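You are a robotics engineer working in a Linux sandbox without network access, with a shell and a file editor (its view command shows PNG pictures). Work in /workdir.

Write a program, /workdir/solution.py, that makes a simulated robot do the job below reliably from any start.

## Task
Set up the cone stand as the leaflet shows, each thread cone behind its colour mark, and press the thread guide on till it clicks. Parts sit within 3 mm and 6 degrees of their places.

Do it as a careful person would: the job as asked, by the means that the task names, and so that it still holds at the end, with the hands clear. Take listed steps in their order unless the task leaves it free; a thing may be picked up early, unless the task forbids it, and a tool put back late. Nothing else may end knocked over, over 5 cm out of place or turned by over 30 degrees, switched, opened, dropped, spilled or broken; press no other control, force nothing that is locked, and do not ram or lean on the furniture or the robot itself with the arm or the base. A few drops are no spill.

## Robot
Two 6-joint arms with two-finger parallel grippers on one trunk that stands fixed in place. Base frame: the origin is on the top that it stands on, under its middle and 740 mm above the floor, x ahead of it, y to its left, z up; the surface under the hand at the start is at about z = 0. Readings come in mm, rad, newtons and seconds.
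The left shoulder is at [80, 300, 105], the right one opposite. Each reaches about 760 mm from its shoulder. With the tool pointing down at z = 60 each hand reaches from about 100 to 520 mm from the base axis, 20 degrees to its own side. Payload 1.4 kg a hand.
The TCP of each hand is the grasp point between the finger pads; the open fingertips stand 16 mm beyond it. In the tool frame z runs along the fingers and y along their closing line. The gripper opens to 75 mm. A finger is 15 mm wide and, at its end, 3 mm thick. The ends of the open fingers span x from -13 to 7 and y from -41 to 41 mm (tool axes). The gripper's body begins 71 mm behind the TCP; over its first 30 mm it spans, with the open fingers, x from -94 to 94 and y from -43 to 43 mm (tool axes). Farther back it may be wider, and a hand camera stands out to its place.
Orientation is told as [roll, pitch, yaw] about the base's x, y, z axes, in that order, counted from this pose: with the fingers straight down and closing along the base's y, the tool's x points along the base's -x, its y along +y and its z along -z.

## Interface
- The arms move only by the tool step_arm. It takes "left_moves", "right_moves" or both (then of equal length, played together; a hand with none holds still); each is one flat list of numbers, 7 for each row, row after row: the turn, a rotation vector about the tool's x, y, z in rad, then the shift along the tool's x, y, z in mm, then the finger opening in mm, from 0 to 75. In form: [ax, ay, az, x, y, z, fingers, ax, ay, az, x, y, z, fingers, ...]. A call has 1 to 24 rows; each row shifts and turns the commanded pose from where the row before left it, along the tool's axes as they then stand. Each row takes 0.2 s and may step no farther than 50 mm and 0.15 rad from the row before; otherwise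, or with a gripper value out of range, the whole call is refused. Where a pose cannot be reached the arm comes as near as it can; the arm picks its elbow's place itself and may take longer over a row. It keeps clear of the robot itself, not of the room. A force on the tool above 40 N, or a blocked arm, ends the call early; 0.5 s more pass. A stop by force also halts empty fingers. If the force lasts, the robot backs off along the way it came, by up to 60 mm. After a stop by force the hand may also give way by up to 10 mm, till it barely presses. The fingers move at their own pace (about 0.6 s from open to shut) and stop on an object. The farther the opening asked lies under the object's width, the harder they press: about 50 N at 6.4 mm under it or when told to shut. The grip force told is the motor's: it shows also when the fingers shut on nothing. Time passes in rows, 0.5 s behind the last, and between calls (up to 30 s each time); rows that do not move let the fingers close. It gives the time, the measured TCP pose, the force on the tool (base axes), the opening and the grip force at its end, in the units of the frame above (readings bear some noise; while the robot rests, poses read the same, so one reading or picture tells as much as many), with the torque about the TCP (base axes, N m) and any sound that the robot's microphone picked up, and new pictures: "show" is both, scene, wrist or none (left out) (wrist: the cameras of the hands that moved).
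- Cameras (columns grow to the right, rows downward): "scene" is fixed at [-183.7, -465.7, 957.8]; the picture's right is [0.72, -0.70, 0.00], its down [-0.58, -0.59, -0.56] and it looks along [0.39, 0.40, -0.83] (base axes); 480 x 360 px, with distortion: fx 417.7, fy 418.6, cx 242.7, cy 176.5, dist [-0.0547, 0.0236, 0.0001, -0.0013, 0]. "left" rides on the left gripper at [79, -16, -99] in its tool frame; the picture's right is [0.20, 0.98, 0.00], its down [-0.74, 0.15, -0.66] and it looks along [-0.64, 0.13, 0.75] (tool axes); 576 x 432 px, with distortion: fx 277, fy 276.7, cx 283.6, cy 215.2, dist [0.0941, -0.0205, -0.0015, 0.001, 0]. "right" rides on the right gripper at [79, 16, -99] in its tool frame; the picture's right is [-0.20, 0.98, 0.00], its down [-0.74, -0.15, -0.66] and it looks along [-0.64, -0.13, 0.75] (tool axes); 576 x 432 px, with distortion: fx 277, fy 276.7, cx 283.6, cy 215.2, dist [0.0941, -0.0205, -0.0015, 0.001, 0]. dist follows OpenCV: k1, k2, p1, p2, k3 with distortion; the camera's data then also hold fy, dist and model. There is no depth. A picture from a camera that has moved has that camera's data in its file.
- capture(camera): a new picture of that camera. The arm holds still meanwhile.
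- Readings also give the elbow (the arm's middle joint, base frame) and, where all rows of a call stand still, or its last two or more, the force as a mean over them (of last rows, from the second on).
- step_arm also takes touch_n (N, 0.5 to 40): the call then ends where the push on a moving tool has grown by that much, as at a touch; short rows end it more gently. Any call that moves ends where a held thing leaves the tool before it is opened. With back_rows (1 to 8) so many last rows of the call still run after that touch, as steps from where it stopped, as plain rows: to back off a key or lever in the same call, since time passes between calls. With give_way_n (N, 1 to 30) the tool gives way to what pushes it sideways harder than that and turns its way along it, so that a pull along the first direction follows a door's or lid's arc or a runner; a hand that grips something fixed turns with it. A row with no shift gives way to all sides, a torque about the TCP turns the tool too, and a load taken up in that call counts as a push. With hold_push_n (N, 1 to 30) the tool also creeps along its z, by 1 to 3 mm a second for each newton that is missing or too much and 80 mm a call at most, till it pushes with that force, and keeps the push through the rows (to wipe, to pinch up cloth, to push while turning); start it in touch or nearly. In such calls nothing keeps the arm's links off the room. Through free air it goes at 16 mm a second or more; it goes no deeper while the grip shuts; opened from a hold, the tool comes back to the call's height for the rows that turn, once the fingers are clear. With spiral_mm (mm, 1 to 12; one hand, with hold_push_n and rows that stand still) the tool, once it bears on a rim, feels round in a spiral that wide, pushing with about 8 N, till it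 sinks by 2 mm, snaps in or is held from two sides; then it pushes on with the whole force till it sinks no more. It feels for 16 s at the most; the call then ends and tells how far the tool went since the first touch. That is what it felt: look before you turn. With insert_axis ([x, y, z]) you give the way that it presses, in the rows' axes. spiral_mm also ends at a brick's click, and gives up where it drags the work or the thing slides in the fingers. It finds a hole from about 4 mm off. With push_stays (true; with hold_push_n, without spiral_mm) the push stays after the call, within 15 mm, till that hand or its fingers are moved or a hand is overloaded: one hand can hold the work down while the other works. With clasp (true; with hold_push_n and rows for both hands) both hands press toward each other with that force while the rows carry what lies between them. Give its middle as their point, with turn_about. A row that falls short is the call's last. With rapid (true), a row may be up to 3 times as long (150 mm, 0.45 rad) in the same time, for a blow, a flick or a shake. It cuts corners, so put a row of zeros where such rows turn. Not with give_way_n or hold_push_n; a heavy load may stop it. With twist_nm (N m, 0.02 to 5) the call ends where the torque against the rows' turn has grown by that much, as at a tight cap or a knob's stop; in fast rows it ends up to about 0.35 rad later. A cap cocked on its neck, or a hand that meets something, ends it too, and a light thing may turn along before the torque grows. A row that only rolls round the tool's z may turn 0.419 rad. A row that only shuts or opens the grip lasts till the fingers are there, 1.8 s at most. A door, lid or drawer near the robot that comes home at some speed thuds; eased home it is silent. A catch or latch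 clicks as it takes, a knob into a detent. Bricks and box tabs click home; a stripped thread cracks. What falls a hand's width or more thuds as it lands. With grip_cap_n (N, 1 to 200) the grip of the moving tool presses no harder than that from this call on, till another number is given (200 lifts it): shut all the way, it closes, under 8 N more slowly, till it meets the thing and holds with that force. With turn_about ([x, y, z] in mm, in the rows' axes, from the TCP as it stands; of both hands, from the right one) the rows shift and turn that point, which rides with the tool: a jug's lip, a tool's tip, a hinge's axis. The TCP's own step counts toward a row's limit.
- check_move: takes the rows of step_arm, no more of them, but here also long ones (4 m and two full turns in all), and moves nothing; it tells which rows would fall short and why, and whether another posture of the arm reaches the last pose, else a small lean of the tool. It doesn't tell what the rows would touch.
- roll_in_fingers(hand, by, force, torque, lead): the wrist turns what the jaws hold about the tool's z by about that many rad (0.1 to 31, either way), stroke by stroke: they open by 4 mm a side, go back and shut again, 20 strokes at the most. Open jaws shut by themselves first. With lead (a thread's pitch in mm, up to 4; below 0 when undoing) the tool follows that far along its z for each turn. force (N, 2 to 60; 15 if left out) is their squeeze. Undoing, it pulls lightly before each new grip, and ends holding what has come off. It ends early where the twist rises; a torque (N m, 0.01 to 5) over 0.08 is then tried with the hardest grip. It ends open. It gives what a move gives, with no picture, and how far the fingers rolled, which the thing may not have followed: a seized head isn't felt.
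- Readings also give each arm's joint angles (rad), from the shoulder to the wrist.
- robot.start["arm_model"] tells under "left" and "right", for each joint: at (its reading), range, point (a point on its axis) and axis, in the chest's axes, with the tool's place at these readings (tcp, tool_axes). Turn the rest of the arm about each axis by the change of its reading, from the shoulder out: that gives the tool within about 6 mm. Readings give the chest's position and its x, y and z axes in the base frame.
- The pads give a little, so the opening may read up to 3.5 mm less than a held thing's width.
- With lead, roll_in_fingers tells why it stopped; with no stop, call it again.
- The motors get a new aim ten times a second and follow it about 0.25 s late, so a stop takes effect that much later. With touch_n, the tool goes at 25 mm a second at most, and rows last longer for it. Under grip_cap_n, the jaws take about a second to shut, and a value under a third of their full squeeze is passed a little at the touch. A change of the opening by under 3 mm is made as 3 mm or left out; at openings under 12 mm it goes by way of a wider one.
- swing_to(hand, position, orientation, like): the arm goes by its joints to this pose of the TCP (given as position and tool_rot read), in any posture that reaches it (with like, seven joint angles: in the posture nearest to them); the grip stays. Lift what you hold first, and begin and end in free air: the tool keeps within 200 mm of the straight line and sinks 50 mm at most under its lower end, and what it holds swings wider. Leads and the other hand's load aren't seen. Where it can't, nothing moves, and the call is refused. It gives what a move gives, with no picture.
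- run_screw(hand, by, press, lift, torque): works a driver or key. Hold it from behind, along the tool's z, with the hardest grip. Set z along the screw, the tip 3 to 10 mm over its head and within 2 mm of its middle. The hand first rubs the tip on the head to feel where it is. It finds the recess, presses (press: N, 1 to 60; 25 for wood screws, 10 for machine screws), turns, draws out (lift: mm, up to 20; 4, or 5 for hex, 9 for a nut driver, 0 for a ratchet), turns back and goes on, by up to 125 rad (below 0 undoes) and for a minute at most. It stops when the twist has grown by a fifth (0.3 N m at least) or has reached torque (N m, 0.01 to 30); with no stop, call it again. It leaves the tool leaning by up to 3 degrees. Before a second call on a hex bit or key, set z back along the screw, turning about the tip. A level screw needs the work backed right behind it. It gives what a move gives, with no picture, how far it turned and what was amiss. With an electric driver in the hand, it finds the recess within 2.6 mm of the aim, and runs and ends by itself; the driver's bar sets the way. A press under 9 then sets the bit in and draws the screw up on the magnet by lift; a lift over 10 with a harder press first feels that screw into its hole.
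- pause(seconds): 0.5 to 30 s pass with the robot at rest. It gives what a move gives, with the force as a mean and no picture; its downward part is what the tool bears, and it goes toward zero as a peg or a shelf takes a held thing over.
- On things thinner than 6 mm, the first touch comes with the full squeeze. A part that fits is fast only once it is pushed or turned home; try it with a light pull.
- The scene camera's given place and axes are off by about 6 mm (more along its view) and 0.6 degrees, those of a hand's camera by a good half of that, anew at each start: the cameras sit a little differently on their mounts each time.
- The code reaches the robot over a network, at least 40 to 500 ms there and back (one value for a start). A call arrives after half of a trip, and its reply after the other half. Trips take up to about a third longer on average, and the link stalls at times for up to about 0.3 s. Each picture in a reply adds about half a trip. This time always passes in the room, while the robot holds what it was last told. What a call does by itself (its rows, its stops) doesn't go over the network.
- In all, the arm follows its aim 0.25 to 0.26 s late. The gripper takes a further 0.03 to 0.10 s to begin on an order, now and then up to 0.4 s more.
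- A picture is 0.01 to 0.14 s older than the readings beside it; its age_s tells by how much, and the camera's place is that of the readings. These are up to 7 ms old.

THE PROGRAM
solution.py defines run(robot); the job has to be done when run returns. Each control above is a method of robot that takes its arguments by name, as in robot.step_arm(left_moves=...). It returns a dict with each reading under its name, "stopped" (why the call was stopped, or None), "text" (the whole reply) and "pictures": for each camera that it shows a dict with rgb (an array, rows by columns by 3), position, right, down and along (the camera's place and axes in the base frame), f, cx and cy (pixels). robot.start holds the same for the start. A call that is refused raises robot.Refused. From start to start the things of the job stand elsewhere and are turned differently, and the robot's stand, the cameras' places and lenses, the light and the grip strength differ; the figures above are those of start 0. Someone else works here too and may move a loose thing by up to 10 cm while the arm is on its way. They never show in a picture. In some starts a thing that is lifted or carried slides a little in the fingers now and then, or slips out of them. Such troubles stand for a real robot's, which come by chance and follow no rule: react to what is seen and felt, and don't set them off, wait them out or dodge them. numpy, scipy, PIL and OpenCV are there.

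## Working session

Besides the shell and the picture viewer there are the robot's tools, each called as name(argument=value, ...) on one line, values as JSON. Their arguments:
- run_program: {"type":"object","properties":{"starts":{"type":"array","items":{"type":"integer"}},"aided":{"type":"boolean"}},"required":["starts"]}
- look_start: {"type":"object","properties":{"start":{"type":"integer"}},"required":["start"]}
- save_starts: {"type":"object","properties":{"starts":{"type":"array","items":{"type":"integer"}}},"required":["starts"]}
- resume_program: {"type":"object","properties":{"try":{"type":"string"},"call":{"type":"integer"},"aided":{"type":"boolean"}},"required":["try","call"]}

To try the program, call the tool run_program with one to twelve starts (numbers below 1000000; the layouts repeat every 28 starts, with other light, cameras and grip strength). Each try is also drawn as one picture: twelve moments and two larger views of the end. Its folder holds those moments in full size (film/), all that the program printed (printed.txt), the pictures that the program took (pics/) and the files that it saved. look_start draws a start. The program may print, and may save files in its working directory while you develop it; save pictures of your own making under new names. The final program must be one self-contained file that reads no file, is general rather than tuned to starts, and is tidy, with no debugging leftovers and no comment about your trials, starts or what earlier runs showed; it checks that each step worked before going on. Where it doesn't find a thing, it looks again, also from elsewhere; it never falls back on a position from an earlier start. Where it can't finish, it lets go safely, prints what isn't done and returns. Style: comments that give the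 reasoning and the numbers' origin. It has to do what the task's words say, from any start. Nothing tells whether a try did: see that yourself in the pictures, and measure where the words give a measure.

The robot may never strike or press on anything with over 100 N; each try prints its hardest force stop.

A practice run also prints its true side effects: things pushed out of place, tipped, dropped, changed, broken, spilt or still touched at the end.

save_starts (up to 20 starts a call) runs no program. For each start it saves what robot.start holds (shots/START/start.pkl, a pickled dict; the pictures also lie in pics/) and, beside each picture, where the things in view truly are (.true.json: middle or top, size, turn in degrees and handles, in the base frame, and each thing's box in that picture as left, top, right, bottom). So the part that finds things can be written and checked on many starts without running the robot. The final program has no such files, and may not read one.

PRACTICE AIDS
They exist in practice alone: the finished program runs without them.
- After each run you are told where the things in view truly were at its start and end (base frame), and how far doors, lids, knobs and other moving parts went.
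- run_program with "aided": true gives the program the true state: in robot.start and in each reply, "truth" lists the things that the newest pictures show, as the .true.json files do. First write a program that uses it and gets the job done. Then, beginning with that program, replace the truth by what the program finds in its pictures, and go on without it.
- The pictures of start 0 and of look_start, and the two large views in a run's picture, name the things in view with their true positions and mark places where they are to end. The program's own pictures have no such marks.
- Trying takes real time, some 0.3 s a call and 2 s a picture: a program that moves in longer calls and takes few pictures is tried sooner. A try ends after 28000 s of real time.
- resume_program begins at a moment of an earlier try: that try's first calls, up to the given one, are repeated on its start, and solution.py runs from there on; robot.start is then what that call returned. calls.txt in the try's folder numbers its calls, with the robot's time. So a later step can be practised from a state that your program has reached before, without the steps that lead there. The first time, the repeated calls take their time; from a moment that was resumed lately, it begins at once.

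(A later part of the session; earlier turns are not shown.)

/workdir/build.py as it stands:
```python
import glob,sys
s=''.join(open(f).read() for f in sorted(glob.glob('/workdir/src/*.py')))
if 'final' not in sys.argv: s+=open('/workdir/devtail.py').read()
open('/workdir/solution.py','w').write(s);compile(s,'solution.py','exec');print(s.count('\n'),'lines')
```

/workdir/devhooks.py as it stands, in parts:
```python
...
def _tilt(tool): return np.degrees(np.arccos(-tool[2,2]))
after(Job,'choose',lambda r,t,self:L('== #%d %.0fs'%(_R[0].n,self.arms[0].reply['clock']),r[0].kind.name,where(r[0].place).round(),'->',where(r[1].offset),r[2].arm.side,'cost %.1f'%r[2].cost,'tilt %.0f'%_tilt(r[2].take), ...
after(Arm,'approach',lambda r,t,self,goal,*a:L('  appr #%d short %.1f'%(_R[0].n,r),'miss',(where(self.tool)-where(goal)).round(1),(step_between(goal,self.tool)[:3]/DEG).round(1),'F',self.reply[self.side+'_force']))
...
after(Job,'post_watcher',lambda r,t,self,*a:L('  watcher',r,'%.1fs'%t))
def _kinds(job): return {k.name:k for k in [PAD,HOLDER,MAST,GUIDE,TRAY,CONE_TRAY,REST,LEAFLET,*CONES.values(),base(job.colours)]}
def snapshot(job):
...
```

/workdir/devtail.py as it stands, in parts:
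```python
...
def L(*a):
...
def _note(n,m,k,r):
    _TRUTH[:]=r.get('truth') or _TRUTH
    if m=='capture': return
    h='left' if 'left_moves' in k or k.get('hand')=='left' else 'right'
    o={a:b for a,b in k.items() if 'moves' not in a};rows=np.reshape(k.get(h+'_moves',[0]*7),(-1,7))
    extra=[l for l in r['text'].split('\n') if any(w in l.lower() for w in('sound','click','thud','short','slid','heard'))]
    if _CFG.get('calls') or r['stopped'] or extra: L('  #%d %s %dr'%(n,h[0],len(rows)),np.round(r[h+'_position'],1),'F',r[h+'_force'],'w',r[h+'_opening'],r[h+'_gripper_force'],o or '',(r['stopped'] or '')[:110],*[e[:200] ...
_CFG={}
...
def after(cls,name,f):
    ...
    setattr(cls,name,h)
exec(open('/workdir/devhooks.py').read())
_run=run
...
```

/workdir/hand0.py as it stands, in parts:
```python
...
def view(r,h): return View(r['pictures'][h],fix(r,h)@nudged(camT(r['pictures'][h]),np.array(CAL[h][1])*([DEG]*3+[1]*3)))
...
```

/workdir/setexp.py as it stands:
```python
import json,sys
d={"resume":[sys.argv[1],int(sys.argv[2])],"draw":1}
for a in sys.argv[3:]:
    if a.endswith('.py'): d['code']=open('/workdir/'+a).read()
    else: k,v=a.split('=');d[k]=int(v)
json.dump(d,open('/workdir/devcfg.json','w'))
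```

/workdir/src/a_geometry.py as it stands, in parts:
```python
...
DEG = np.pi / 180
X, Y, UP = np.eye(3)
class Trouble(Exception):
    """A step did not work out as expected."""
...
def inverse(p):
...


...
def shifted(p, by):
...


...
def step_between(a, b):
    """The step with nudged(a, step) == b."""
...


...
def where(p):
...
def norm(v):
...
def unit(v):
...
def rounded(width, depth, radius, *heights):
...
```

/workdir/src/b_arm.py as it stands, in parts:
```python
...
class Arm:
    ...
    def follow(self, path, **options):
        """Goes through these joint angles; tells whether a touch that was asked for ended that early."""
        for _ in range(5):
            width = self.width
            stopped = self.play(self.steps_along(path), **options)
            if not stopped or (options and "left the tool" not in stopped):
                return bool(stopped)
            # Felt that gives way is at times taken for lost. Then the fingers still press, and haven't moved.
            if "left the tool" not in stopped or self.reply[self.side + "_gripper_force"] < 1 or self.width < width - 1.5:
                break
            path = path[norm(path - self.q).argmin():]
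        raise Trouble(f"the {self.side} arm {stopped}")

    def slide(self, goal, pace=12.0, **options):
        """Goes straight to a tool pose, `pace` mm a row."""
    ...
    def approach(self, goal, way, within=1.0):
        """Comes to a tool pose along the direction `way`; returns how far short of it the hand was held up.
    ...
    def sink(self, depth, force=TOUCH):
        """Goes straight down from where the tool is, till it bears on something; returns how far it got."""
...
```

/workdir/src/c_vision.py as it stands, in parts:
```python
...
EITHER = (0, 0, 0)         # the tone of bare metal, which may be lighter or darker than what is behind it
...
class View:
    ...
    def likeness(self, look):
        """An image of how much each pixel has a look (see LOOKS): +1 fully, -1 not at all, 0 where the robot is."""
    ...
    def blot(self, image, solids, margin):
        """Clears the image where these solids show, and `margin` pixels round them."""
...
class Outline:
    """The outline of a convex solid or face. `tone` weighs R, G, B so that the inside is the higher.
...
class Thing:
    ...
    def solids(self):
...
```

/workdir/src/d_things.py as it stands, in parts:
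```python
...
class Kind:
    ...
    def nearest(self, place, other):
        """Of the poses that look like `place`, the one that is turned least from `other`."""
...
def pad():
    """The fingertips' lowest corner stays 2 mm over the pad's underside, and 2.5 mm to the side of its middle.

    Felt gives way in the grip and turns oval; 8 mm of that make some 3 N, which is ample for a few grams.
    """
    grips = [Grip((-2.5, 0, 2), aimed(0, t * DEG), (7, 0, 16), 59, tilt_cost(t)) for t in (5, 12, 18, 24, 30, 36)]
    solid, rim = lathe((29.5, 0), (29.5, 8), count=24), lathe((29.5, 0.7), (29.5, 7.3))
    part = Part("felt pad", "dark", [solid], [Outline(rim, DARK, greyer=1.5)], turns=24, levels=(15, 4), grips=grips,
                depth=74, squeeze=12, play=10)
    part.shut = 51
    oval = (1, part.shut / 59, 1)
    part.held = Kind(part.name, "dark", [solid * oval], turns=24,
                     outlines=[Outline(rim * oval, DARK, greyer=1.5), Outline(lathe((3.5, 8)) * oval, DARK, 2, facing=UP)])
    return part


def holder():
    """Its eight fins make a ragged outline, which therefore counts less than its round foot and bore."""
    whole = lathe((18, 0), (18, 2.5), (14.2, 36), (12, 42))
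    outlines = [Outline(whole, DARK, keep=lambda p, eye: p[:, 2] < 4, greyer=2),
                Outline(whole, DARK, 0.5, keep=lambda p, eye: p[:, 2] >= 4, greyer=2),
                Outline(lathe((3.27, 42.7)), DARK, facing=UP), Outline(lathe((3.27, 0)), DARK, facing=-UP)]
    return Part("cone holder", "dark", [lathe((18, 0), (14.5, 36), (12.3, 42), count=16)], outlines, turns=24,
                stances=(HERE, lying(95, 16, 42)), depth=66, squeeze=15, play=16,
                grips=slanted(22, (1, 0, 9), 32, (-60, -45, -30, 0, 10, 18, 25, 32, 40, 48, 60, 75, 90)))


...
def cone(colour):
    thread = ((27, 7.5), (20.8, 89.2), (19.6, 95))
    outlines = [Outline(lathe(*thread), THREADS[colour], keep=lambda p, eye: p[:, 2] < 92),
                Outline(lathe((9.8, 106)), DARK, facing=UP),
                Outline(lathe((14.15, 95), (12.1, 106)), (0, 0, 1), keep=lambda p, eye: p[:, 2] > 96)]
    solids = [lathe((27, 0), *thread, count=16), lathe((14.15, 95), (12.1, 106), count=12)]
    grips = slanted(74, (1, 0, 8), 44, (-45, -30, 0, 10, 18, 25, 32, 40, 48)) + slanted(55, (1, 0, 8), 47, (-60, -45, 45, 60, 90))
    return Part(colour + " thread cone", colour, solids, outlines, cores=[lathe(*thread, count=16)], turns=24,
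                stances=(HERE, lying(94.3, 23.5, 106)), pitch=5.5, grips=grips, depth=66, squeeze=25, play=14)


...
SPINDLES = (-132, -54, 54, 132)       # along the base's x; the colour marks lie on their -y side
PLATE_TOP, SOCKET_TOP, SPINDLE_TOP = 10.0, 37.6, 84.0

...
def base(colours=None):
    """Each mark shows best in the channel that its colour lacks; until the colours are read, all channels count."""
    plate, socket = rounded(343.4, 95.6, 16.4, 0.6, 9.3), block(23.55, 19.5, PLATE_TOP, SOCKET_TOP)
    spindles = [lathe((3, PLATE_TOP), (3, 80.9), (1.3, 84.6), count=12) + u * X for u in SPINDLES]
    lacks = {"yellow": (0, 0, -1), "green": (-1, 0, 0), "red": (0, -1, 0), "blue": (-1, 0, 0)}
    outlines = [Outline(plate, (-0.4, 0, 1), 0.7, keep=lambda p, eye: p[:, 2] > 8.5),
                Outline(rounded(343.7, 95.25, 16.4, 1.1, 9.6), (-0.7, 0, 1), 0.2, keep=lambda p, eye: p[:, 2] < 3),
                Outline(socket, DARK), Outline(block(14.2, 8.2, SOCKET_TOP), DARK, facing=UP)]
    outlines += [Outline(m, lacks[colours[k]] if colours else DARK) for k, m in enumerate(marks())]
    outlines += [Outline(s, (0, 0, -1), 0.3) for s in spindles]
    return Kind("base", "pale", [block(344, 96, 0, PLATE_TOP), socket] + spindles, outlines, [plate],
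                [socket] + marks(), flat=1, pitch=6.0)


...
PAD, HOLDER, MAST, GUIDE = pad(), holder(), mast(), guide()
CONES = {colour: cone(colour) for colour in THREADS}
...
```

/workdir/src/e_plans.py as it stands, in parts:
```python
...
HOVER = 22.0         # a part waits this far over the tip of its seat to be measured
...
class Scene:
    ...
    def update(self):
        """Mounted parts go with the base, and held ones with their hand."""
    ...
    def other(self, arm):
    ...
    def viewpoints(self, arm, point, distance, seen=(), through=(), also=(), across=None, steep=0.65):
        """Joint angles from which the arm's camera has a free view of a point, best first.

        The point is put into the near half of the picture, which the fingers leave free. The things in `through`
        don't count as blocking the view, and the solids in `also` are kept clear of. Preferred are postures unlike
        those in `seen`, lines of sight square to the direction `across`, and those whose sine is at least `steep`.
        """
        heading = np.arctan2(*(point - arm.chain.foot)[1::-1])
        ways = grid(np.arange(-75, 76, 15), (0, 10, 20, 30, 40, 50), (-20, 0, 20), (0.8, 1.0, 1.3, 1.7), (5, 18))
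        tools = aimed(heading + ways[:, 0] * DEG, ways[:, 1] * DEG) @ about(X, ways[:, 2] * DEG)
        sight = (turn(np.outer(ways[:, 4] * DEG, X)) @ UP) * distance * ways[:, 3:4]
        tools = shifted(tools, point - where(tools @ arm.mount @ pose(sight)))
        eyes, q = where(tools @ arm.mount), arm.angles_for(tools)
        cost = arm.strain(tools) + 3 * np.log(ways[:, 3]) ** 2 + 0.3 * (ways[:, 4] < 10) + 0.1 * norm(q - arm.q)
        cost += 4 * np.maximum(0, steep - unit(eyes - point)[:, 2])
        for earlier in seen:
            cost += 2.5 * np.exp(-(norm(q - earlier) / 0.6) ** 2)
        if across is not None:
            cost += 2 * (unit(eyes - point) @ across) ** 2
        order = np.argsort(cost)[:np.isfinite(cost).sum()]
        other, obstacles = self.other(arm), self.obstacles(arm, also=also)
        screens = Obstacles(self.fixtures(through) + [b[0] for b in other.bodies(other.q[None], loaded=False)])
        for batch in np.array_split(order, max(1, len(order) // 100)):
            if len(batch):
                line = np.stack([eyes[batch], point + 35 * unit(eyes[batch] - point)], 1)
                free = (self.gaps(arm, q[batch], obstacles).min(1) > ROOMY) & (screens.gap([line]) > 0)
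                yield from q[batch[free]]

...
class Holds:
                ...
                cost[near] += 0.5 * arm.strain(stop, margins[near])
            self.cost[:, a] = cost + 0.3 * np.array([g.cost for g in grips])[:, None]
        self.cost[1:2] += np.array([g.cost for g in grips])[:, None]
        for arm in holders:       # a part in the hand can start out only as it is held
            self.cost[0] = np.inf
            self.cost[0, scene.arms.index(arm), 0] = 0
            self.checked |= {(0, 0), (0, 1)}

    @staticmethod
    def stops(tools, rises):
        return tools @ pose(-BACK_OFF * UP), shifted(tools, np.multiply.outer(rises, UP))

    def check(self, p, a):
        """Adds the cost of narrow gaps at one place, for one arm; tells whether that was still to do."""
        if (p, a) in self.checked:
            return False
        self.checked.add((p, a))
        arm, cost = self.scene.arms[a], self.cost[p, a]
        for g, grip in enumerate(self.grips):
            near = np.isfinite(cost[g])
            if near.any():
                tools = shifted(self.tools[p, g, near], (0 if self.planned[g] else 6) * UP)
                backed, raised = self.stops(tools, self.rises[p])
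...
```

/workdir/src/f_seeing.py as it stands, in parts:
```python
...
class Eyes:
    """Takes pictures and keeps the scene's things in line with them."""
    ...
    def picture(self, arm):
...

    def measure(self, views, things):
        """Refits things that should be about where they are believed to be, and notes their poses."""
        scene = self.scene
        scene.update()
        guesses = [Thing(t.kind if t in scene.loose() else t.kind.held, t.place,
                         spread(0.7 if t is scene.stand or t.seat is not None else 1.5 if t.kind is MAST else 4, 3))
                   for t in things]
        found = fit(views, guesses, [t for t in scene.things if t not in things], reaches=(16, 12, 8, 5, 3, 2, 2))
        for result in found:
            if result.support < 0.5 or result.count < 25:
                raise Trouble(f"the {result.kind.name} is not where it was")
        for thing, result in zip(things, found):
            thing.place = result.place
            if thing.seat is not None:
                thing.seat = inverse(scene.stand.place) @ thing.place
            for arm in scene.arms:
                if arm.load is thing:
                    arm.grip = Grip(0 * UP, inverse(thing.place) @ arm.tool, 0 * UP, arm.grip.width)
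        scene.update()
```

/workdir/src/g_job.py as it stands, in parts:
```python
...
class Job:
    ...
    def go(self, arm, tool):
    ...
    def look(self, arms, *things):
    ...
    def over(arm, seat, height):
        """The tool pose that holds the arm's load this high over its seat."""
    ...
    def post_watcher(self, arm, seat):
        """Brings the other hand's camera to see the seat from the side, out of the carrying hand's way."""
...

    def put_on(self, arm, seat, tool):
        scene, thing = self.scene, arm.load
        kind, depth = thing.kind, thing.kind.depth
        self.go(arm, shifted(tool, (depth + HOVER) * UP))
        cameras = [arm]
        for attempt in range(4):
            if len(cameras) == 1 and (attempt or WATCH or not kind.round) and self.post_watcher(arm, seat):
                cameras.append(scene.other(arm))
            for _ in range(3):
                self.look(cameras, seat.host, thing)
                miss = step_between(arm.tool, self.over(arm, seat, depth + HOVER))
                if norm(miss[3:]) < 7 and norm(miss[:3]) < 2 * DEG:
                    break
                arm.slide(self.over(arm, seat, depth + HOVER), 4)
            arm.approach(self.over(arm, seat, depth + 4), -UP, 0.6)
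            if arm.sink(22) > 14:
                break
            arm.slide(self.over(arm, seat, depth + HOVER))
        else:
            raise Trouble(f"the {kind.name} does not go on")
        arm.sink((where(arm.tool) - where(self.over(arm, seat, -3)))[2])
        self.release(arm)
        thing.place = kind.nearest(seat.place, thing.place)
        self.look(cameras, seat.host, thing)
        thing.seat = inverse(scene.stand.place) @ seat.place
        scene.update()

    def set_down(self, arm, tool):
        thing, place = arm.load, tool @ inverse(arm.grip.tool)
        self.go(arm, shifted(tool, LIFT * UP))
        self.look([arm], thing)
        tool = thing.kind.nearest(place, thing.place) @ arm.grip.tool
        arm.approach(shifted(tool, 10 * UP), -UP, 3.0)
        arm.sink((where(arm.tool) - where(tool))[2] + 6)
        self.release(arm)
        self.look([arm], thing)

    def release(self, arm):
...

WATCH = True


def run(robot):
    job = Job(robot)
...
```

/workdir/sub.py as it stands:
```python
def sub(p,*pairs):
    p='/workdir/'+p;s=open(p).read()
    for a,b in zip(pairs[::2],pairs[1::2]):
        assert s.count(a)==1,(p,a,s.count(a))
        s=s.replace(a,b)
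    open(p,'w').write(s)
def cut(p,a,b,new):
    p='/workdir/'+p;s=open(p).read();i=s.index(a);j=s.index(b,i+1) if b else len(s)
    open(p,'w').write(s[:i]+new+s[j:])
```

```bash
cd /workdir; cat runs/019*/dev.log | cut -c1-220 | grep -v '^    '
```

```text
== #67 228s felt pad [251. 146.  13.] -> [132.   0.  10.] right cost 0.8 tilt 24  0.1s
  see #74 v1 pad d[-0.3  0.5 -0.5] 0.7deg s0.82 n51 at [251.2 146.1  12.7] 
  appr #78 short 0.0 miss [-0.4  0.2 -0. ] [-0.2 -0.2 -0.1] F [-1.2, -3.4, 0.1]
  grip #79 50.8 3.3
  #80 r 8r [258.9 159.9  45.2] F [0.1, 0.8, -1.1] w 50.8 3.2  stopped in row 1 (right hand): the held thing left the tool; the commanded pose is now the measured one
  see #82 v1 pad d[0.3 0.1 2.7] 1.4deg s0.97 n48 at [251.2 144.1  45.7] 
  watcher True 0.1s
  see #89 v2 base d[-2.5  0.1  0.2] 0.3deg s0.87 n245 | pad d[-1.6 -0.2  1.1] 0.8deg s0.83 n73 rel [131.4   0.7 107.1] [0.3 0.2] 
  appr #92 short 0.0 miss [-0.2 -0.1  0.3] [ 0.3 -0.1 -0.1] F [2.8, -0.5, 1.6]
  sink #93 21.2 of 22.0 F [0.4, -0.3, 0.5]
  #94 r 16r [ 297.9 -251.8   32.8] F [-1.0, 0.9, -0.2] w 50.8 3.4 {'touch_n': 10.0} stopped in row 16 (right hand): the force on the tool changed by as much as was asked; the commanded pose now 
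  sink #95 54.1 of 60.0 F [-2.3, -0.5, 6.9]
  see #99 v2 base d[-0.4 -0.3 -0.3] 0.3deg s0.87 n329 | pad d[-0.   0.1 -0.4] 0.4deg s0.99 n84 rel [131.7   0.6   9.7] [0.4 0.6] 
== #99 286s felt pad [252. 224.  12.] -> [54.  0. 10.] right cost 1.2 tilt 30  0.1s
  see #106 v1 pad d[-0.2 -3.4  0.9] 3.3deg s0.60 n37 at [251.6 220.8  13.2] 
  appr #110 short 0.0 miss [-0.8 -0.7 -0.1] [-0.2  0.  -0.2] F [-0.9, -2.2, 0.0]
  #111 r 3r [256.5 232.9  49.7] F [0.2, 0.7, -0.7] w 50.5 3.1 {'grip_cap_n': 12} stopped in row 3 (right hand): the held thing left the tool; the commanded pose is now the measured one
  grip #111 50.5 3.1
  see #113 v1 pad d[0.5 0.9 3. ] 3.5deg s0.94 n32 at [251.6 220.1  45.1] 
  watcher True 0.1s
  see #120 v2 base d[ 0.6  0.3 -0.1] 0.3deg s0.88 n372 | pad d[ 0.1 -0.  -0.1] 0.3deg s0.95 n69 rel [ 53.8   0.1 108.2] [ 0.2 -0.1] 
  appr #124 short 0.0 miss [ 0.3 -0.2 -0.6] [0.2 0.3 0.3] F [0.2, 0.2, 0.3]
  sink #125 20.0 of 22.0 F [0.0, 0.8, 1.1]
  #126 r 16r [ 291.  -174.6   33.4] F [-0.1, 0.3, 0.4] w 50.5 2.9 {'touch_n': 10.0} stopped in row 16 (right hand): the force on the tool changed by as much as was asked; the commanded pose now 
  sink #127 54.6 of 60.4 F [-3.2, -1.1, 5.8]
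  see #131 v2 base d[-1.1  0.1  0.5] 0.2deg s0.86 n368 | pad d[-1.1  0.2  0.6] 0.3deg s0.91 n80 rel [53.9  0.1 10. ] [0.3 0.3] 
== #131 365s felt pad [252. 300.  13.] -> [-54.   0.  10.] left cost 1.0 tilt 24  0.0s
  see #137 v1 pad d[1.2 0.6 0.9] 0.9deg s0.93 n56 at [253.1 300.9  14.2] 
  appr #141 short 0.0 miss [-1.   0.2 -0.6] [0.2 0.1 0.1] F [1.2, -1.5, 1.3]
  #142 l 3r [259.1 301.   35.9] F [-0.6, 0.3, 1.1] w 49.7 3.4 {'grip_cap_n': 12} stopped in row 3 (left hand): the held thing left the tool; the commanded pose is now the measured one
  grip #142 49.7 3.4
  see #144 v1 pad d[0.7 0.2 0.4] 1.0deg s0.95 n56 at [252.4 301.8  47.8] 
  watcher True 0.2s
  see #150 v2 base d[ 2.7 -0.6 -1.3] 0.2deg s0.86 n317 | pad d[-0.9  1.2  0.8] 0.6deg s0.91 n62 rel [-55.8  -2.6 110.5] [ 0.3 -0.5] 
  appr #153 short 0.0 miss [-0.1  0.1 -2.3] [ 0.1  0.2 -0.1] F [1.6, -1.3, -0.1]
  sink #154 18.6 of 22.0 F [0.4, -1.6, 0.7]
  sink #155 56.0 of 60.2 F [0.6, -1.5, 3.1]
  see #159 v2 base d[1.5 1.  1. ] 0.2deg s0.79 n373 | pad d[1.9 0.8 0.8] 0.7deg s0.93 n83 rel [-53.8   0.6   9.8] [0.7 0.3] 
== #159 451s felt pad [330. 299.  12.] -> [-132.    0.   10.] left cost 1.0 tilt 24  0.0s
  see #165 v1 pad d[0.3 1.2 1.2] 0.6deg s1.00 n60 at [329.9 299.8  13.6] 
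  appr #169 short 0.0 miss [-0.8 -0.3 -0.1] [-0.1  0.1 -0.2] F [0.6, 0.2, 1.3]
  #170 l 3r [336.7 302.3  34.6] F [-0.2, 0.5, 0.1] w 51.3 3.0 {'grip_cap_n': 12} stopped in row 3 (left hand): the held thing left the tool; the commanded pose is now the measured one
  grip #170 51.3 3.0
  see #172 v1 pad d[-1.   0.   1.3] 1.1deg s1.00 n49 at [327.6 299.9  48.1] 
  #173 l 24r [297.   43.  166.7] F [-1.0, 1.7, -0.5] w 51.3 3.0  stopped in row 24 (left hand): the held thing left the tool; the commanded pose is now the measured one
  watcher True 0.2s
  see #178 v2 base d[-0.9 -0.   0. ] 0.1deg s0.81 n294 | pad d[-0.9  0.9  0.2] 1.1deg s0.88 n61 rel [-134.6   -0.4  106.2] [ 0.5 -0.4] 
  appr #181 short 0.0 miss [-0.5  0.3 -1.8] [ 0.3  0.1 -0.1] F [-0.7, 0.9, 0.6]
  sink #182 18.7 of 22.0 F [-0.3, -0.2, 1.0]
  #183 l 16r [274.    2.6  70.2] F [-0.1, 0.3, 2.2] w 51.3 3.1 {'touch_n': 10.0} stopped in row 6 (left hand): the held thing left the tool; the commanded pose is now the measured one
  #184 l 12r [274.2   2.5  46.3] F [-0.3, 0.1, 0.7] w 51.3 3.1 {'touch_n': 10.0} stopped in row 9 (left hand): the held thing left the tool; the commanded pose is now the measured one
  #185 l 5r [273.9   2.7  35.9] F [-0.4, -0.5, 0.2] w 51.3 3.0 {'touch_n': 10.0} stopped in row 5 (left hand): the held thing left the tool; the commanded pose is now the measured one
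  #186 l 2r [273.9   3.   36. ] F [0.3, 0.3, -1.0] w 51.3 2.4 {'touch_n': 10.0} stopped in row 2 (left hand): the held thing left the tool; the commanded pose is now the measured one
  sink #187 54.7 of 60.4 F [-0.7, 0.9, 4.0]
  see #191 v2 base d[ 0.  -0.5  0.6] 0.2deg s0.81 n298 | pad d[ 0.8 -0.6 -0. ] 0.3deg s0.92 n73 rel [-131.7    0.7    9.5] [0.4 0.2] 
== #191 522s cone holder [325. 200.   7.] -> [132.   0.  18.] right cost 0.5 tilt 32  0.1s
  see #197 v1 holder d[-0.8 -0.8 -1.6] 0.5deg s0.87 n42 at [324.1 199.3   5.7] 
  appr #201 short 0.0 miss [-0.6  0.2 -0.9] [0.1 0.1 0.2] F [-2.0, -2.9, -1.0]
  grip #202 32.7 11.7
  see #204 v1 holder d[0.4 0.5 3. ] 0.9deg s0.93 n50 at [325.1 198.5  42.8] 
  watcher True 0.1s
  see #210 v2 base d[-0.3 -1.8 -2.8] 0.2deg s0.69 n165 | holder d[ 0.1  0.1 -4.3] 1.5deg s0.73 n52 rel [127.8  -0.1 102.5] [-0.7 -0.7] 
  appr #213 short 0.0 miss [ 0.  -0.2 -0.9] [ 0.2  0.1 -0.3] F [0.6, 0.0, 0.5]
  sink #214 21.8 of 22.0 F [-0.3, -0.1, 0.1]
  sink #215 44.5 of 50.3 F [-2.2, 0.8, 7.8]
  see #219 v2 base d[-2.2  1.7  1.5] 0.3deg s0.80 n272 | holder d[-0.8  1.4  0.4] 1.7deg s0.51 n29 rel [132.5   1.5  16.3] [-1.1 -1.3] 
== #219 583s cone holder [328. 147.   7.] -> [54.  0. 18.] right cost 0.1 tilt 25  0.1s
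  see #225 v1 holder d[-1.8  0.1 -1.5] 0.9deg s0.81 n46 at [325.9 146.8   5.8] 
  appr #229 short 0.0 miss [ 0.1 -0.  -0.3] [-0.1 -0.4  0.3] F [-0.9, -1.9, -0.1]
  grip #230 32.4 9.7
  see #232 v1 holder d[0.3 0.5 2.1] 1.2deg s0.84 n42 at [326.1 146.1  38.8] 
  watcher True 0.1s
  see #238 v2 base d[ 0.2 -0.1  0.5] 0.3deg s0.81 n285 | holder d[-0.4 -0.   0.3] 0.8deg s0.76 n55 rel [ 52.6  -1.3 107.6] [ 0.2 -1.2] 
  appr #241 short 0.0 miss [-0.2  0.1 -0.9] [0.2 0.4 0.2] F [-2.0, -1.6, -1.3]
  sink #242 20.3 of 22.0 F [-0.7, -0.5, 1.1]
  #243 r 13r [ 292.9 -168.6   51.2] F [-1.5, -0.9, 2.5] w 32.4 9.4 {'touch_n': 10.0} stopped in row 13 (right hand): the force on the tool changed by as much as was asked; the commanded pose now 
  sink #244 48.5 of 51.7 F [-1.5, -1.0, 6.2]
  see #248 v2 base d[ 0.1 -0.7  0.2] 0.3deg s0.86 n372 | holder d[ 0.1 -0.5 -0.9] 0.6deg s0.50 n15 rel [53.8  0.3 16.9] [-0.3 -0.4]  FAIL
Traceback (most recent call last):
  File "solution.py", line 1681, in run
  File "<string>", line 63, in devrun
  File "solution.py", line 1593, in work
  File "<string>", line 55, in advance
  File "solution.py", line 1500, in advance
  File "solution.py", line 1570, in put_on
  File "solution.py", line 1510, in look
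  File "<string>", line 15, in measure
  File "solution.py", line 1405, in measure
<run_path>.Trouble: the cone holder is not where it was

real 485 s cpu 8 s calls 248
```

```bash
cd /workdir; python3 - <<'E'
import cv2,numpy as np,glob
ims=[cv2.resize(cv2.imread(glob.glob('runs/019*/ov/%s*'%n)[0]),None,fx=.62,fy=.62,interpolation=cv2.INTER_AREA) for n in ('238','248')]
cv2.imwrite('v/a.png',np.vstack(ims))
E
```

```text
(no output)
```

View /workdir/v/a.png

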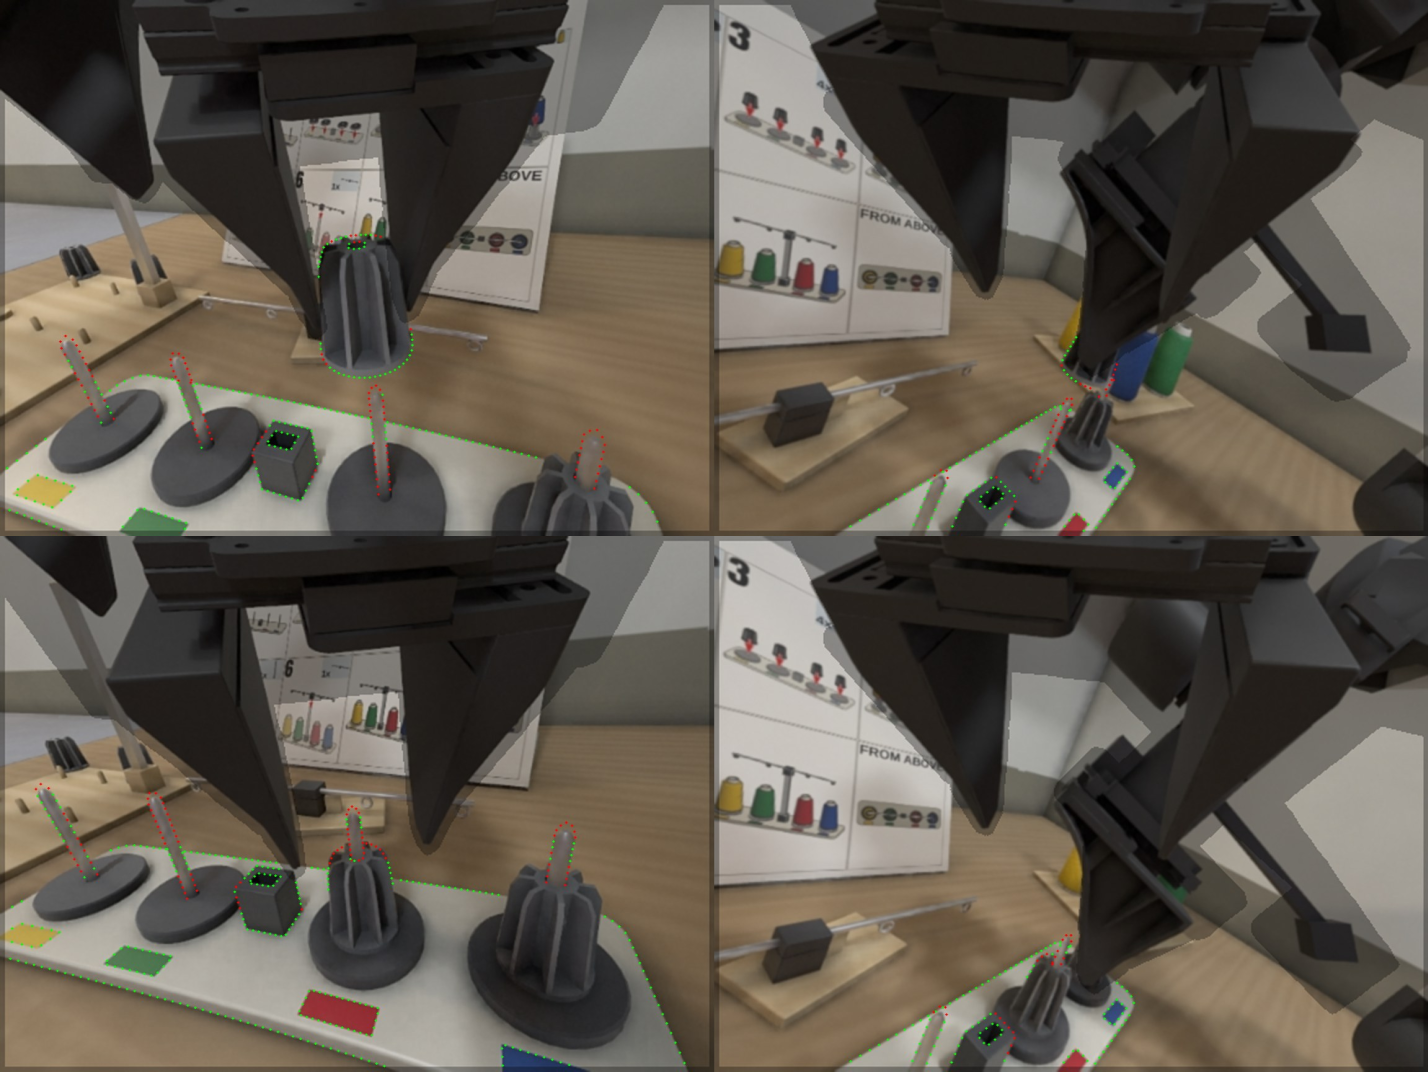

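```bash
cd /workdir; python3 - <<'E'
from sub import *
sub('src/d_things.py','PLATE_TOP, SOCKET_TOP, SPINDLE_TOP = 10.0, 37.6, 84.0','PLATE_TOP, SOCKET_TOP, SPINDLE_TOP = 12.0, 39.6, 84.0',
'rounded(343.4, 95.6, 16.4, 0.6, 9.3)','rounded(343.4, 95.6, 16.4, 2.6, 11.3)','(3, 80.9), (1.3, 84.6)','(3, 81), (1.3, SPINDLE_TOP)',
'p[:, 2] > 8.5','p[:, 2] > 10.5','16.4, 1.1, 9.6), (-0.7, 0, 1), 0.2, keep=lambda p, eye: p[:, 2] < 3)','16.4, 3.1, 11.6), (-0.7, 0, 1), 0.2, keep=lambda p, eye: p[:, 2] < 5)',
'Outline(s, (0, 0, -1), 0.3)','Outline(s, EITHER, 0.3)','depth=74, squeeze=12','depth=72, squeeze=12','depth=66, squeeze=15','depth=64, squeeze=15','depth=66, squeeze=25','depth=64, squeeze=25',
'part.shut = 51','part.shut = 49','8 mm of that make some 3 N','10 mm of that make some 4 N')
sub('src/e_plans.py','cost += 2 * (unit(eyes - point) @ across) ** 2','cost += 4 * (np.abs(unit((eyes - point) * (1, 1, 0)) @ across) - 0.5) ** 2','lines of sight square to the direction','lines of sight 60 degrees off the direction')
sub('src/b_arm.py','''        for _ in range(5):
            width''','''        for _ in range(12):
            width''')
sub('src/f_seeing.py','''    def measure(self''','''    @staticmethod
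    def fills(view, thing):
        """Whether the thing's look fills its outline. This tells more than edges do where dark stands on dark."""
        inside = view.blot(np.ones_like(view.free), thing.solids(), 1) < view.free
        return inside.sum() > 100 and (view.likeness(thing.kind.look)[inside] > -0.5).mean() > 0.75

    def measure(self''')
cut('src/g_job.py','    def put_on','    def set_down','''    def enter(self, arm, seat, cameras):
        """Lines the load up over its seat and lowers it by a part of the way; tells whether it went on."""
        thing, depth = arm.load, seat.kind.depth
        for _ in range(3):
            self.look(cameras, seat.host, thing)
            miss = step_between(arm.tool, self.over(arm, seat, depth + HOVER))
            if norm(miss[3:]) < 7 and norm(miss[:3]) < 2 * DEG:
                break
            arm.slide(self.over(arm, seat, depth + HOVER), 4)
        arm.approach(self.over(arm, seat, depth + 4), -UP, 0.6)
        arm.sink((where(arm.tool) - where(self.over(arm, seat, depth - 16)))[2])
        self.look(cameras, seat.host, thing)
        off = step_between(seat.place, seat.kind.nearest(thing.place, seat.place))
        return off[5] < depth - 7 and norm(off[3:5]) < 4 and norm(off[:2]) < 10 * DEG

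    def put_on(self, arm, seat, tool):
        scene, thing = self.scene, arm.load
        kind, depth = thing.kind, thing.kind.depth
        self.go(arm, shifted(tool, (depth + HOVER) * UP))
        cameras = [arm]
        for attempt in range(4):       # a cone's wide mouth finds its way without a second camera
            if len(cameras) == 1 and (attempt or kind not in CONES.values()) and self.post_watcher(arm, seat):
                cameras.append(scene.other(arm))
            if self.enter(arm, seat, cameras):
                break
            arm.slide(self.over(arm, seat, depth + HOVER))
        else:
            raise Trouble(f"the {kind.name} does not go on")
        arm.sink((where(arm.tool) - where(self.over(arm, seat, -3)))[2])
        self.release(arm)
        thing.place = kind.nearest(seat.place, thing.place)
        if kind is not HOLDER:
            self.look(cameras, seat.host, thing)
        elif not self.eyes.fills(self.eyes.picture(arm), thing):
            raise Trouble(f"the {kind.name} did not stay on")
        thing.seat = inverse(scene.stand.place) @ seat.place
        scene.update()

''')
sub('src/g_job.py','''WATCH = True


''','')
sub('devhooks.py','def _kinds','''after(Job,'enter',lambda r,t,self,*a:None if r else L('  NOT ENTERED'))
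_fills=Eyes.fills
def fills(view,thing):
    inside=view.blot(np.ones_like(view.free),thing.solids(),1)<view.free;L('  fills',inside.sum(),'%.2f'%(view.likeness(thing.kind.look)[inside]>-.5).mean());return _fills(view,thing)
Eyes.fills=staticmethod(fills)
def _kinds''')
sub('devtail.py',"if _CFG.get('calls') or r['stopped'] or extra:","if _CFG.get('calls') or (r['stopped'] and 'as was asked' not in r['stopped'] and 'grip_cap_n' not in o) or extra:")
E
python3 build.py; python3 setexp.py 019_start3 219 limit=8
```

```text
1707 lines
```

resume_program(try="019_start3", call=219)

```text
start 3: the program ran to its end; ended at 1048 s after 197 calls; force stops 0; side effects: cone blue is still touched; picture: runs/020_start3/film.png
truly, at the start (base frame, mm): cone stand base middle [285.0, -120.0, 42.0], turned -85.0 degrees; flat mast middle [412.0, 147.0, 106.0], turned -90.0 degrees; felt pad middle [261.0, 300.0, 19.0], turned -90.0 degrees; cone holder middle [334.0, 201.0, 29.0], turned 92.0 degrees; yellow thread cone middle [431.0, -419.0, 61.0], turned -102.0 degrees; felt pad middle [261.0, 224.0, 19.0], turned -90.0 degrees; cone holder middle [336.0, 148.0, 29.0], turned -90.0 degrees; green thread cone middle [316.0, -492.0, 61.0], turned -102.0 degrees; felt pad middle [260.0, 148.0, 19.0], turned -90.0 degrees; cone holder middle [441.0, 328.0, 29.0], turned 139.0 degrees; red thread cone middle [410.0, -512.0, 61.0], turned -102.0 degrees; felt pad middle [337.0, 300.0, 19.0], turned -90.0 degrees; cone holder middle [436.0, 187.0, 29.0], turned 169.0 degrees; blue thread cone middle [337.0, -398.0, 61.0], turned -102.0 degrees; thread guide middle [410.0, -69.0, 22.0], turned -88.0 degrees; thread cone board middle [373.0, -455.0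, 12.0], turned -102.0 degrees
truly, at the end (base frame, mm): cone stand base middle [285.0, -120.0, 42.0], turned -85.0 degrees; flat mast middle [412.0, 148.0, 106.0], turned -90.0 degrees; felt pad middle [281.0, -66.0, 16.0], turned 169.0 degrees; cone holder middle [297.0, -251.0, 41.0], turned 7.0 degrees; yellow thread cone middle [274.0, 12.0, 73.0], turned -38.0 degrees; felt pad middle [290.0, -174.0, 16.0], turned -86.0 degrees; cone holder middle [291.0, -174.0, 41.0], turned -130.0 degrees; green thread cone middle [281.0, -65.0, 73.0], turned -22.0 degrees; felt pad middle [297.0, -251.0, 16.0], turned -130.0 degrees; cone holder middle [274.0, 12.0, 41.0], turned 86.0 degrees; red thread cone middle [291.0, -174.0, 73.0], turned -38.0 degrees; felt pad middle [273.0, 12.0, 16.0], turned -131.0 degrees; cone holder middle [281.0, -66.0, 41.0], turned -23.0 degrees; blue thread cone middle [300.0, -255.0, 160.0], turned -83.0 degrees; thread guide middle [410.0, -69.0, 22.0], turned -88.0 degrees; guide rest middle [415.0, -90.0, 14.0], turned -70.0 degrees
ble(f"the {result.kind.name} is not where it was")
<run_path>.Trouble: the base is not where it was
```

```bash
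cd /workdir; cat runs/020*/dev.log | cut -c1-200 | grep -v '^    \|^  File'
```

```text
== #219 583s cone holder [328. 147.   7.] -> [54.  0. 20.] right cost 0.1 tilt 25  0.1s
  see #225 v1 holder d[-2.  -0.3 -1.3] 1.1deg s0.83 n47 at [325.6 146.4   6.1] 
  appr #229 short 0.0 miss [-0.5 -0.7 -0.6] [-0.2 -0.1  0.1] F [-3.7, -4.3, -1.3]
  grip #230 32.1 11.1
  see #232 v1 holder d[-0.9  1.1  1.9] 0.7deg s0.90 n44 at [325.2 146.   40.5] 
  watcher True 0.1s
  see #239 v2 base d[ 1.  -0.8 -1.3] 0.2deg s0.93 n401 | holder d[-0.6 -0.3  0.8] 1.7deg s0.79 n55 rel [ 51.9  -2.8 108. ] [ 0.5 -1.1] 
  appr #242 short 0.0 miss [ 0.6 -0.1  0.3] [-0.1  0.2  0.1] F [1.1, 2.0, 1.3]
  sink #243 19.8 of 20.3 F [0.1, 0.2, -0.3]
  see #245 v2 base d[-0.9 -0.5 -0.1] 0.1deg s0.96 n428 | holder d[-0.  -0.   0.1] 0.3deg s0.76 n49 rel [54.   0.4 67.6] [0.5 0.3] 
  sink #246 47.4 of 50.6 F [-2.5, 0.7, 4.4]
  fills 4760 0.96
== #249 658s cone holder [428. 184.   6.] -> [-54.   0.  20.] left cost 3.9 tilt 1 RELAY [140.  -1.  31.] 0.4s
  see #256 v1 holder d[-3.4  3.4 -0.2] 1.2deg s0.72 n37 at [424.8 187.3   5.8] 
  appr #260 short 0.0 miss [-0.4  0.9 -1.1] [-0.1  0.  -0.2] F [1.1, -1.3, 0.3]
  grip #261 32.4 10.3
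  see #263 v1 holder d[-0.9  0.4  0.2] 0.2deg s0.78 n36 at [421.3 187.9  37.2] 
  see #267 v1 holder d[-0.8  0.7 -5.8] 4.0deg s0.64 n31 at [141.9  27.2  31.4] 
  appr #270 short 0.0 miss [ 0.8 -0.1 -0.3] [-0.2 -0.2 -0.1] F [1.4, -1.2, 0.2]
  sink #271 9.0 of 15.7 F [1.1, -2.8, 4.7]
  see #274 v1 holder d[-0.  -0.  -0.5] 0.3deg s0.85 n45 at [140.8  29.5   0.1] 
== #274 735s cone holder [141.  29.   0.] -> [-54.   0.  20.] right cost 0.0 tilt 10  0.1s
  see #282 v1 holder d[ 0.1 -2.2 -1.6] 1.0deg s0.85 n46 at [140.9  27.3  -1.4] 
  appr #286 short 0.0 miss [-0.4  0.1 -0.4] [ 0. -0. -0.] F [-0.3, -0.9, -0.1]
  grip #287 32.4 10.8
  see #289 v1 holder d[-0.4 -0.6  2.1] 0.9deg s0.74 n37 at [141.4  24.   31.6] 
  watcher True 0.2s
  see #294 v2 base d[ 1.4 -0.4  1.2] 0.2deg s0.95 n379 | holder d[ 0.4 -0.1  0.1] 0.8deg s0.86 n53 rel [-55.1  -2.3 107.9] [ 0.6 -1.5] 
  appr #297 short 0.0 miss [-0.2 -0.1 -0.4] [-0.1  0.2  0.2] F [-0.9, -0.9, 0.4]
  sink #298 17.8 of 19.6 F [0.2, 0.5, 0.5]
  see #300 v2 base d[-0.8 -0.8  0.5] 0.1deg s0.95 n389 | holder d[ 0.1 -0.   0.2] 0.3deg s0.81 n44 rel [-54.    0.4  69.1] [ 0.5 -0.1] 
  sink #301 49.2 of 52.1 F [-1.5, 0.5, 3.5]
  fills 4445 0.99
== #304 791s cone holder [434. 328.   6.] -> [-132.    0.   20.] left cost 0.0 tilt 11  0.1s
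  see #310 v1 holder d[-3.1  1.4  0.2] 0.5deg s0.86 n47 at [431.4 328.9   6.3] 
  appr #314 short 0.0 miss [0.4 0.2 0. ] [-0.   0.1 -0.1] F [-0.3, 0.4, 0.8]
  grip #315 32.4 12.2
  see #317 v1 holder d[-0.3  0.2  0.4] 0.8deg s0.77 n36 at [430.6 329.2  39. ] 
  watcher True 0.2s
  see #323 v2 base d[ 1.4  2.8 -1.6] 0.3deg s0.91 n346 | holder d[-0.2 -0.1  0.3] 0.4deg s0.82 n48 rel [-129.2   -1.2  110.5] [-0.6 -0.5] 
  appr #327 short 0.0 miss [ 0.1 -0.3  1. ] [0.2 0.  0.3] F [-1.0, -0.7, 0.4]
  sink #328 22.3 of 21.0 F [-0.4, -0.7, 0.6]
  see #330 v2 base d[0.3 0.3 0.1] 0.2deg s0.92 n317 | holder d[ 0.2 -0.2 -0.2] 0.3deg s0.74 n40 rel [-131.2   -0.1   66.7] [-0.1  0.4] 
  sink #331 48.1 of 49.7 F [0.6, -2.2, 1.3]
  fills 4169 0.99
== #334 875s yellow thread cone [ 418. -419.    7.] -> [-132.    0.   20.] right cost 0.0 tilt 18  0.1s
  see #340 v1 cone d[-1.5 -0.9  1. ] 0.3deg s0.99 n103 at [ 416.7 -420.     8.3] 
  appr #344 short 0.0 miss [-0.1 -0.3 -0.8] [ 0.2  0.3 -0.2] F [-0.8, -0.4, 0.2]
  grip #345 44.8 25.9
  see #347 v1 cone d[-0.8 -0.7  2.1] 2.1deg s0.68 n81 at [ 413.8 -419.5   41.4] 
  see #350 v1 base d[ 0.1 -0.4 -0.1] 0.1deg s1.00 n26 | cone d[-0.3 -0.1 -0.1] 1.1deg s0.69 n81 rel [-129.7    1.6  105. ] [-0.7  0.8] 
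  appr #352 short 0.0 miss [0.3 0.3 1.4] [-0.1 -0.1  0.2] F [0.8, 0.7, -0.2]
  sink #353 22.5 of 21.4 F [1.7, 0.7, -0.7]
  see #354 v1 base d[-0.4 -1.   0.6] 0.1deg s0.98 n45 | cone d[ 0.   0.1 -0.1] 0.1deg s0.68 n79 rel [-132.1    0.4   65.2] [-0.1  0.1] 
  sink #355 41.9 of 48.1 F [0.5, 0.5, 1.9]
  see #358 v1 base d[-0.1 -0.1  0.1] 0.1deg s0.97 n63 | cone d[ 0.4 -0.3  1. ] 0.4deg s0.93 n100 rel [-131.7    0.4   21.2] [-0.  -0.3] 
== #358 889s green thread cone [ 303. -492.    7.] -> [-54.   0.  20.] right cost 0.0 tilt 18  0.1s
  see #362 v1 cone d[-0.4  0.8  0.5] 0.1deg s1.00 n102 at [ 302.2 -491.4    7.9] 
  appr #366 short 0.0 miss [-0.3 -0.4 -0.3] [ 0.2  0.1 -0.4] F [-0.4, -1.8, 1.5]
  grip #367 44.8 26.0
  see #369 v1 cone d[-1.   0.1  1.1] 0.4deg s0.80 n93 at [ 299.1 -489.6   38.5] 
  see #372 v1 base d[-0.7  0.4  0.1] 0.1deg s1.00 n46 | cone d[-0.3 -0.1  1.3] 1.0deg s0.74 n87 rel [-49.6   2.5 107.5] [-0.  -1.3] 
  appr #375 short 0.0 miss [-0.5  0.1 -0.5] [-0.2  0.1 -0.4] F [0.3, 1.7, -1.5]
  sink #376 19.3 of 19.5 F [-0.2, 0.5, -1.1]
  see #377 v1 base d[ 0.4 -0.6 -0.3] 0.3deg s1.00 n90 | cone d[0.  0.1 0. ] 0.2deg s0.74 n87 rel [-54.5  -0.2  67.7] [ 0.2 -0.2] 
  sink #378 45.1 of 50.7 F [0.2, -1.1, 3.6]
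  see #381 v1 base d[-0.2 -0.5  0.6] 0.2deg s0.98 n125 | cone d[ 0.5 -0.2  1.3] 0.7deg s0.97 n106 rel [-54.2   0.6  20.9] [ 0.2 -0.7] 
== #381 889s red thread cone [ 397. -512.    7.] -> [54.  0. 20.] right cost 0.0 tilt 18  0.1s
  see #385 v1 cone d[-0.6 -0.9  1.2] 0.5deg s1.00 n102 at [ 396.2 -513.2    8.4] 
  appr #389 short 0.0 miss [-0.4 -0.3 -0.7] [-0.  -0.2 -0.1] F [-0.3, 0.7, 0.4]
  grip #390 44.8 21.3
  see #392 v1 cone d[-0.8  0.2  1.4] 0.5deg s0.79 n92 at [ 393.6 -511.6   40.6] 
  see #395 v1 base d[-1.1  1.8 -0.2] 0.2deg s0.96 n107 | cone d[-0.2  0.   1. ] 0.8deg s0.70 n83 rel [ 58.7   0.8 106.6] [-0.1 -0.6] 
  appr #398 short 0.0 miss [ 0.3 -0.4 -1. ] [ 0.1  0.2 -0. ] F [0.8, 0.1, -0.9]
  sink #399 19.4 of 19.0 F [1.0, 0.0, 0.0]
  see #400 v1 base d[ 0.2 -1.  -0.3] 0.2deg s0.93 n139 | cone d[-0.   0.1  0. ] 0.2deg s0.75 n89 rel [54.1 -0.  67.4] [-0.3  0.4] 
  sink #401 44.2 of 50.3 F [0.3, -0.2, 2.6]
  see #404 v1 base d[ 0.1 -0.  -0.2] 0.1deg s0.94 n160 | cone d[0.7 0.  0.2] 0.5deg s0.98 n106 rel [54.   0.6 20.4] [ 0.1 -0.5] 
== #404 889s blue thread cone [ 324. -398.    8.] -> [132.   0.  20.] right cost 0.0 tilt 18  0.1s
  see #407 v1 cone d[-1.6 -0.9 -0.2] 0.3deg s1.00 n103 at [ 322.7 -398.6    7.7] 
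  appr #411 short 0.0 miss [-0.1  0.5 -1.1] [0.  0.  0.2] F [0.4, -0.7, 0.7]
  grip #412 44.8 25.1
  see #414 v1 cone d[-0.9  0.2  1.6] 0.6deg s0.67 n77 at [ 318.9 -397.3   38.3] 
  see #416 v1 base d[-0.2  1.3 -0.3] 0.2deg s1.00 n22 | cone d[ 0.3 -0.1 -0.4] 0.2deg s0.66 n77 rel [135.2   0.4 108.3] [-0.3 -0.2]  FAIL
Traceback (most recent call last):
<run_path>.Trouble: the base is not where it was

real 686 s cpu 9 s calls 416
```

```bash
cd /workdir; python3 - <<'E'
from sub import *
sub('src/g_job.py','''        cameras = [arm]
        for attempt in range(4):       # a cone's wide mouth finds its way without a second camera
            if len(cameras) == 1 and (attempt or kind not in CONES.values()) and self.post_watcher(arm, seat):
                cameras.append(scene.other(arm))
''','''        cameras = [arm, scene.other(arm)] if self.post_watcher(arm, seat) else [arm]
        for attempt in range(4):
''')
sub('devhooks.py',"self.arms[0].reply['clock']","max(a.reply['clock'] for a in self.arms)")
E
python3 build.py; python3 setexp.py 020_start3 404 limit=4
```

```text
1705 lines
```

resume_program(try="020_start3", call=404)

```text
start 3: the program ran to its end; ended at 1218 s after 86 calls; force stops 0; side effects: none; picture: runs/021_start3/film.png
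truly, at the start (base frame, mm): cone stand base middle [285.0, -120.0, 42.0], turned -85.0 degrees; flat mast middle [412.0, 147.0, 106.0], turned -90.0 degrees; felt pad middle [261.0, 300.0, 19.0], turned -90.0 degrees; cone holder middle [334.0, 201.0, 29.0], turned 92.0 degrees; yellow thread cone middle [431.0, -419.0, 61.0], turned -102.0 degrees; felt pad middle [261.0, 224.0, 19.0], turned -90.0 degrees; cone holder middle [336.0, 148.0, 29.0], turned -90.0 degrees; green thread cone middle [316.0, -492.0, 61.0], turned -102.0 degrees; felt pad middle [260.0, 148.0, 19.0], turned -90.0 degrees; cone holder middle [441.0, 328.0, 29.0], turned 139.0 degrees; red thread cone middle [410.0, -512.0, 61.0], turned -102.0 degrees; felt pad middle [337.0, 300.0, 19.0], turned -90.0 degrees; cone holder middle [436.0, 187.0, 29.0], turned 169.0 degrees; blue thread cone middle [337.0, -398.0, 61.0], turned -102.0 degrees; thread guide middle [410.0, -69.0, 22.0], turned -88.0 degrees; thread cone board middle [373.0, -455.0, 12.0], turned -102.0 degrees
truly, at the end (base frame, mm): cone stand base middle [285.0, -120.0, 42.0], turned -85.0 degrees; flat mast middle [285.0, -120.0, 110.0], turned -85.0 degrees; felt pad middle [281.0, -66.0, 16.0], turned 169.0 degrees; yellow thread cone middle [274.0, 12.0, 73.0], turned -37.0 degrees; green thread cone middle [281.0, -65.0, 73.0], turned -22.0 degrees; felt pad middle [297.0, -251.0, 16.0], turned -130.0 degrees; red thread cone middle [291.0, -174.0, 73.0], turned -38.0 degrees; felt pad middle [273.0, 12.0, 16.0], turned -131.0 degrees; blue thread cone middle [298.0, -250.0, 73.0], turned -79.0 degrees; thread guide middle [286.0, -120.0, 205.0], turned -85.0 degrees; guide rest middle [415.0, -90.0, 14.0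], turned -70.0 degrees; cone stand leaflet middle [616.0, -41.0, 133.0], turned -93.0 degrees; pad and holder board middle [337.0, 224.0, 17.0], turned -90.0 degrees; thread cone board middle [373.0, -455.0, 12.0], turned -102.0 degrees
```

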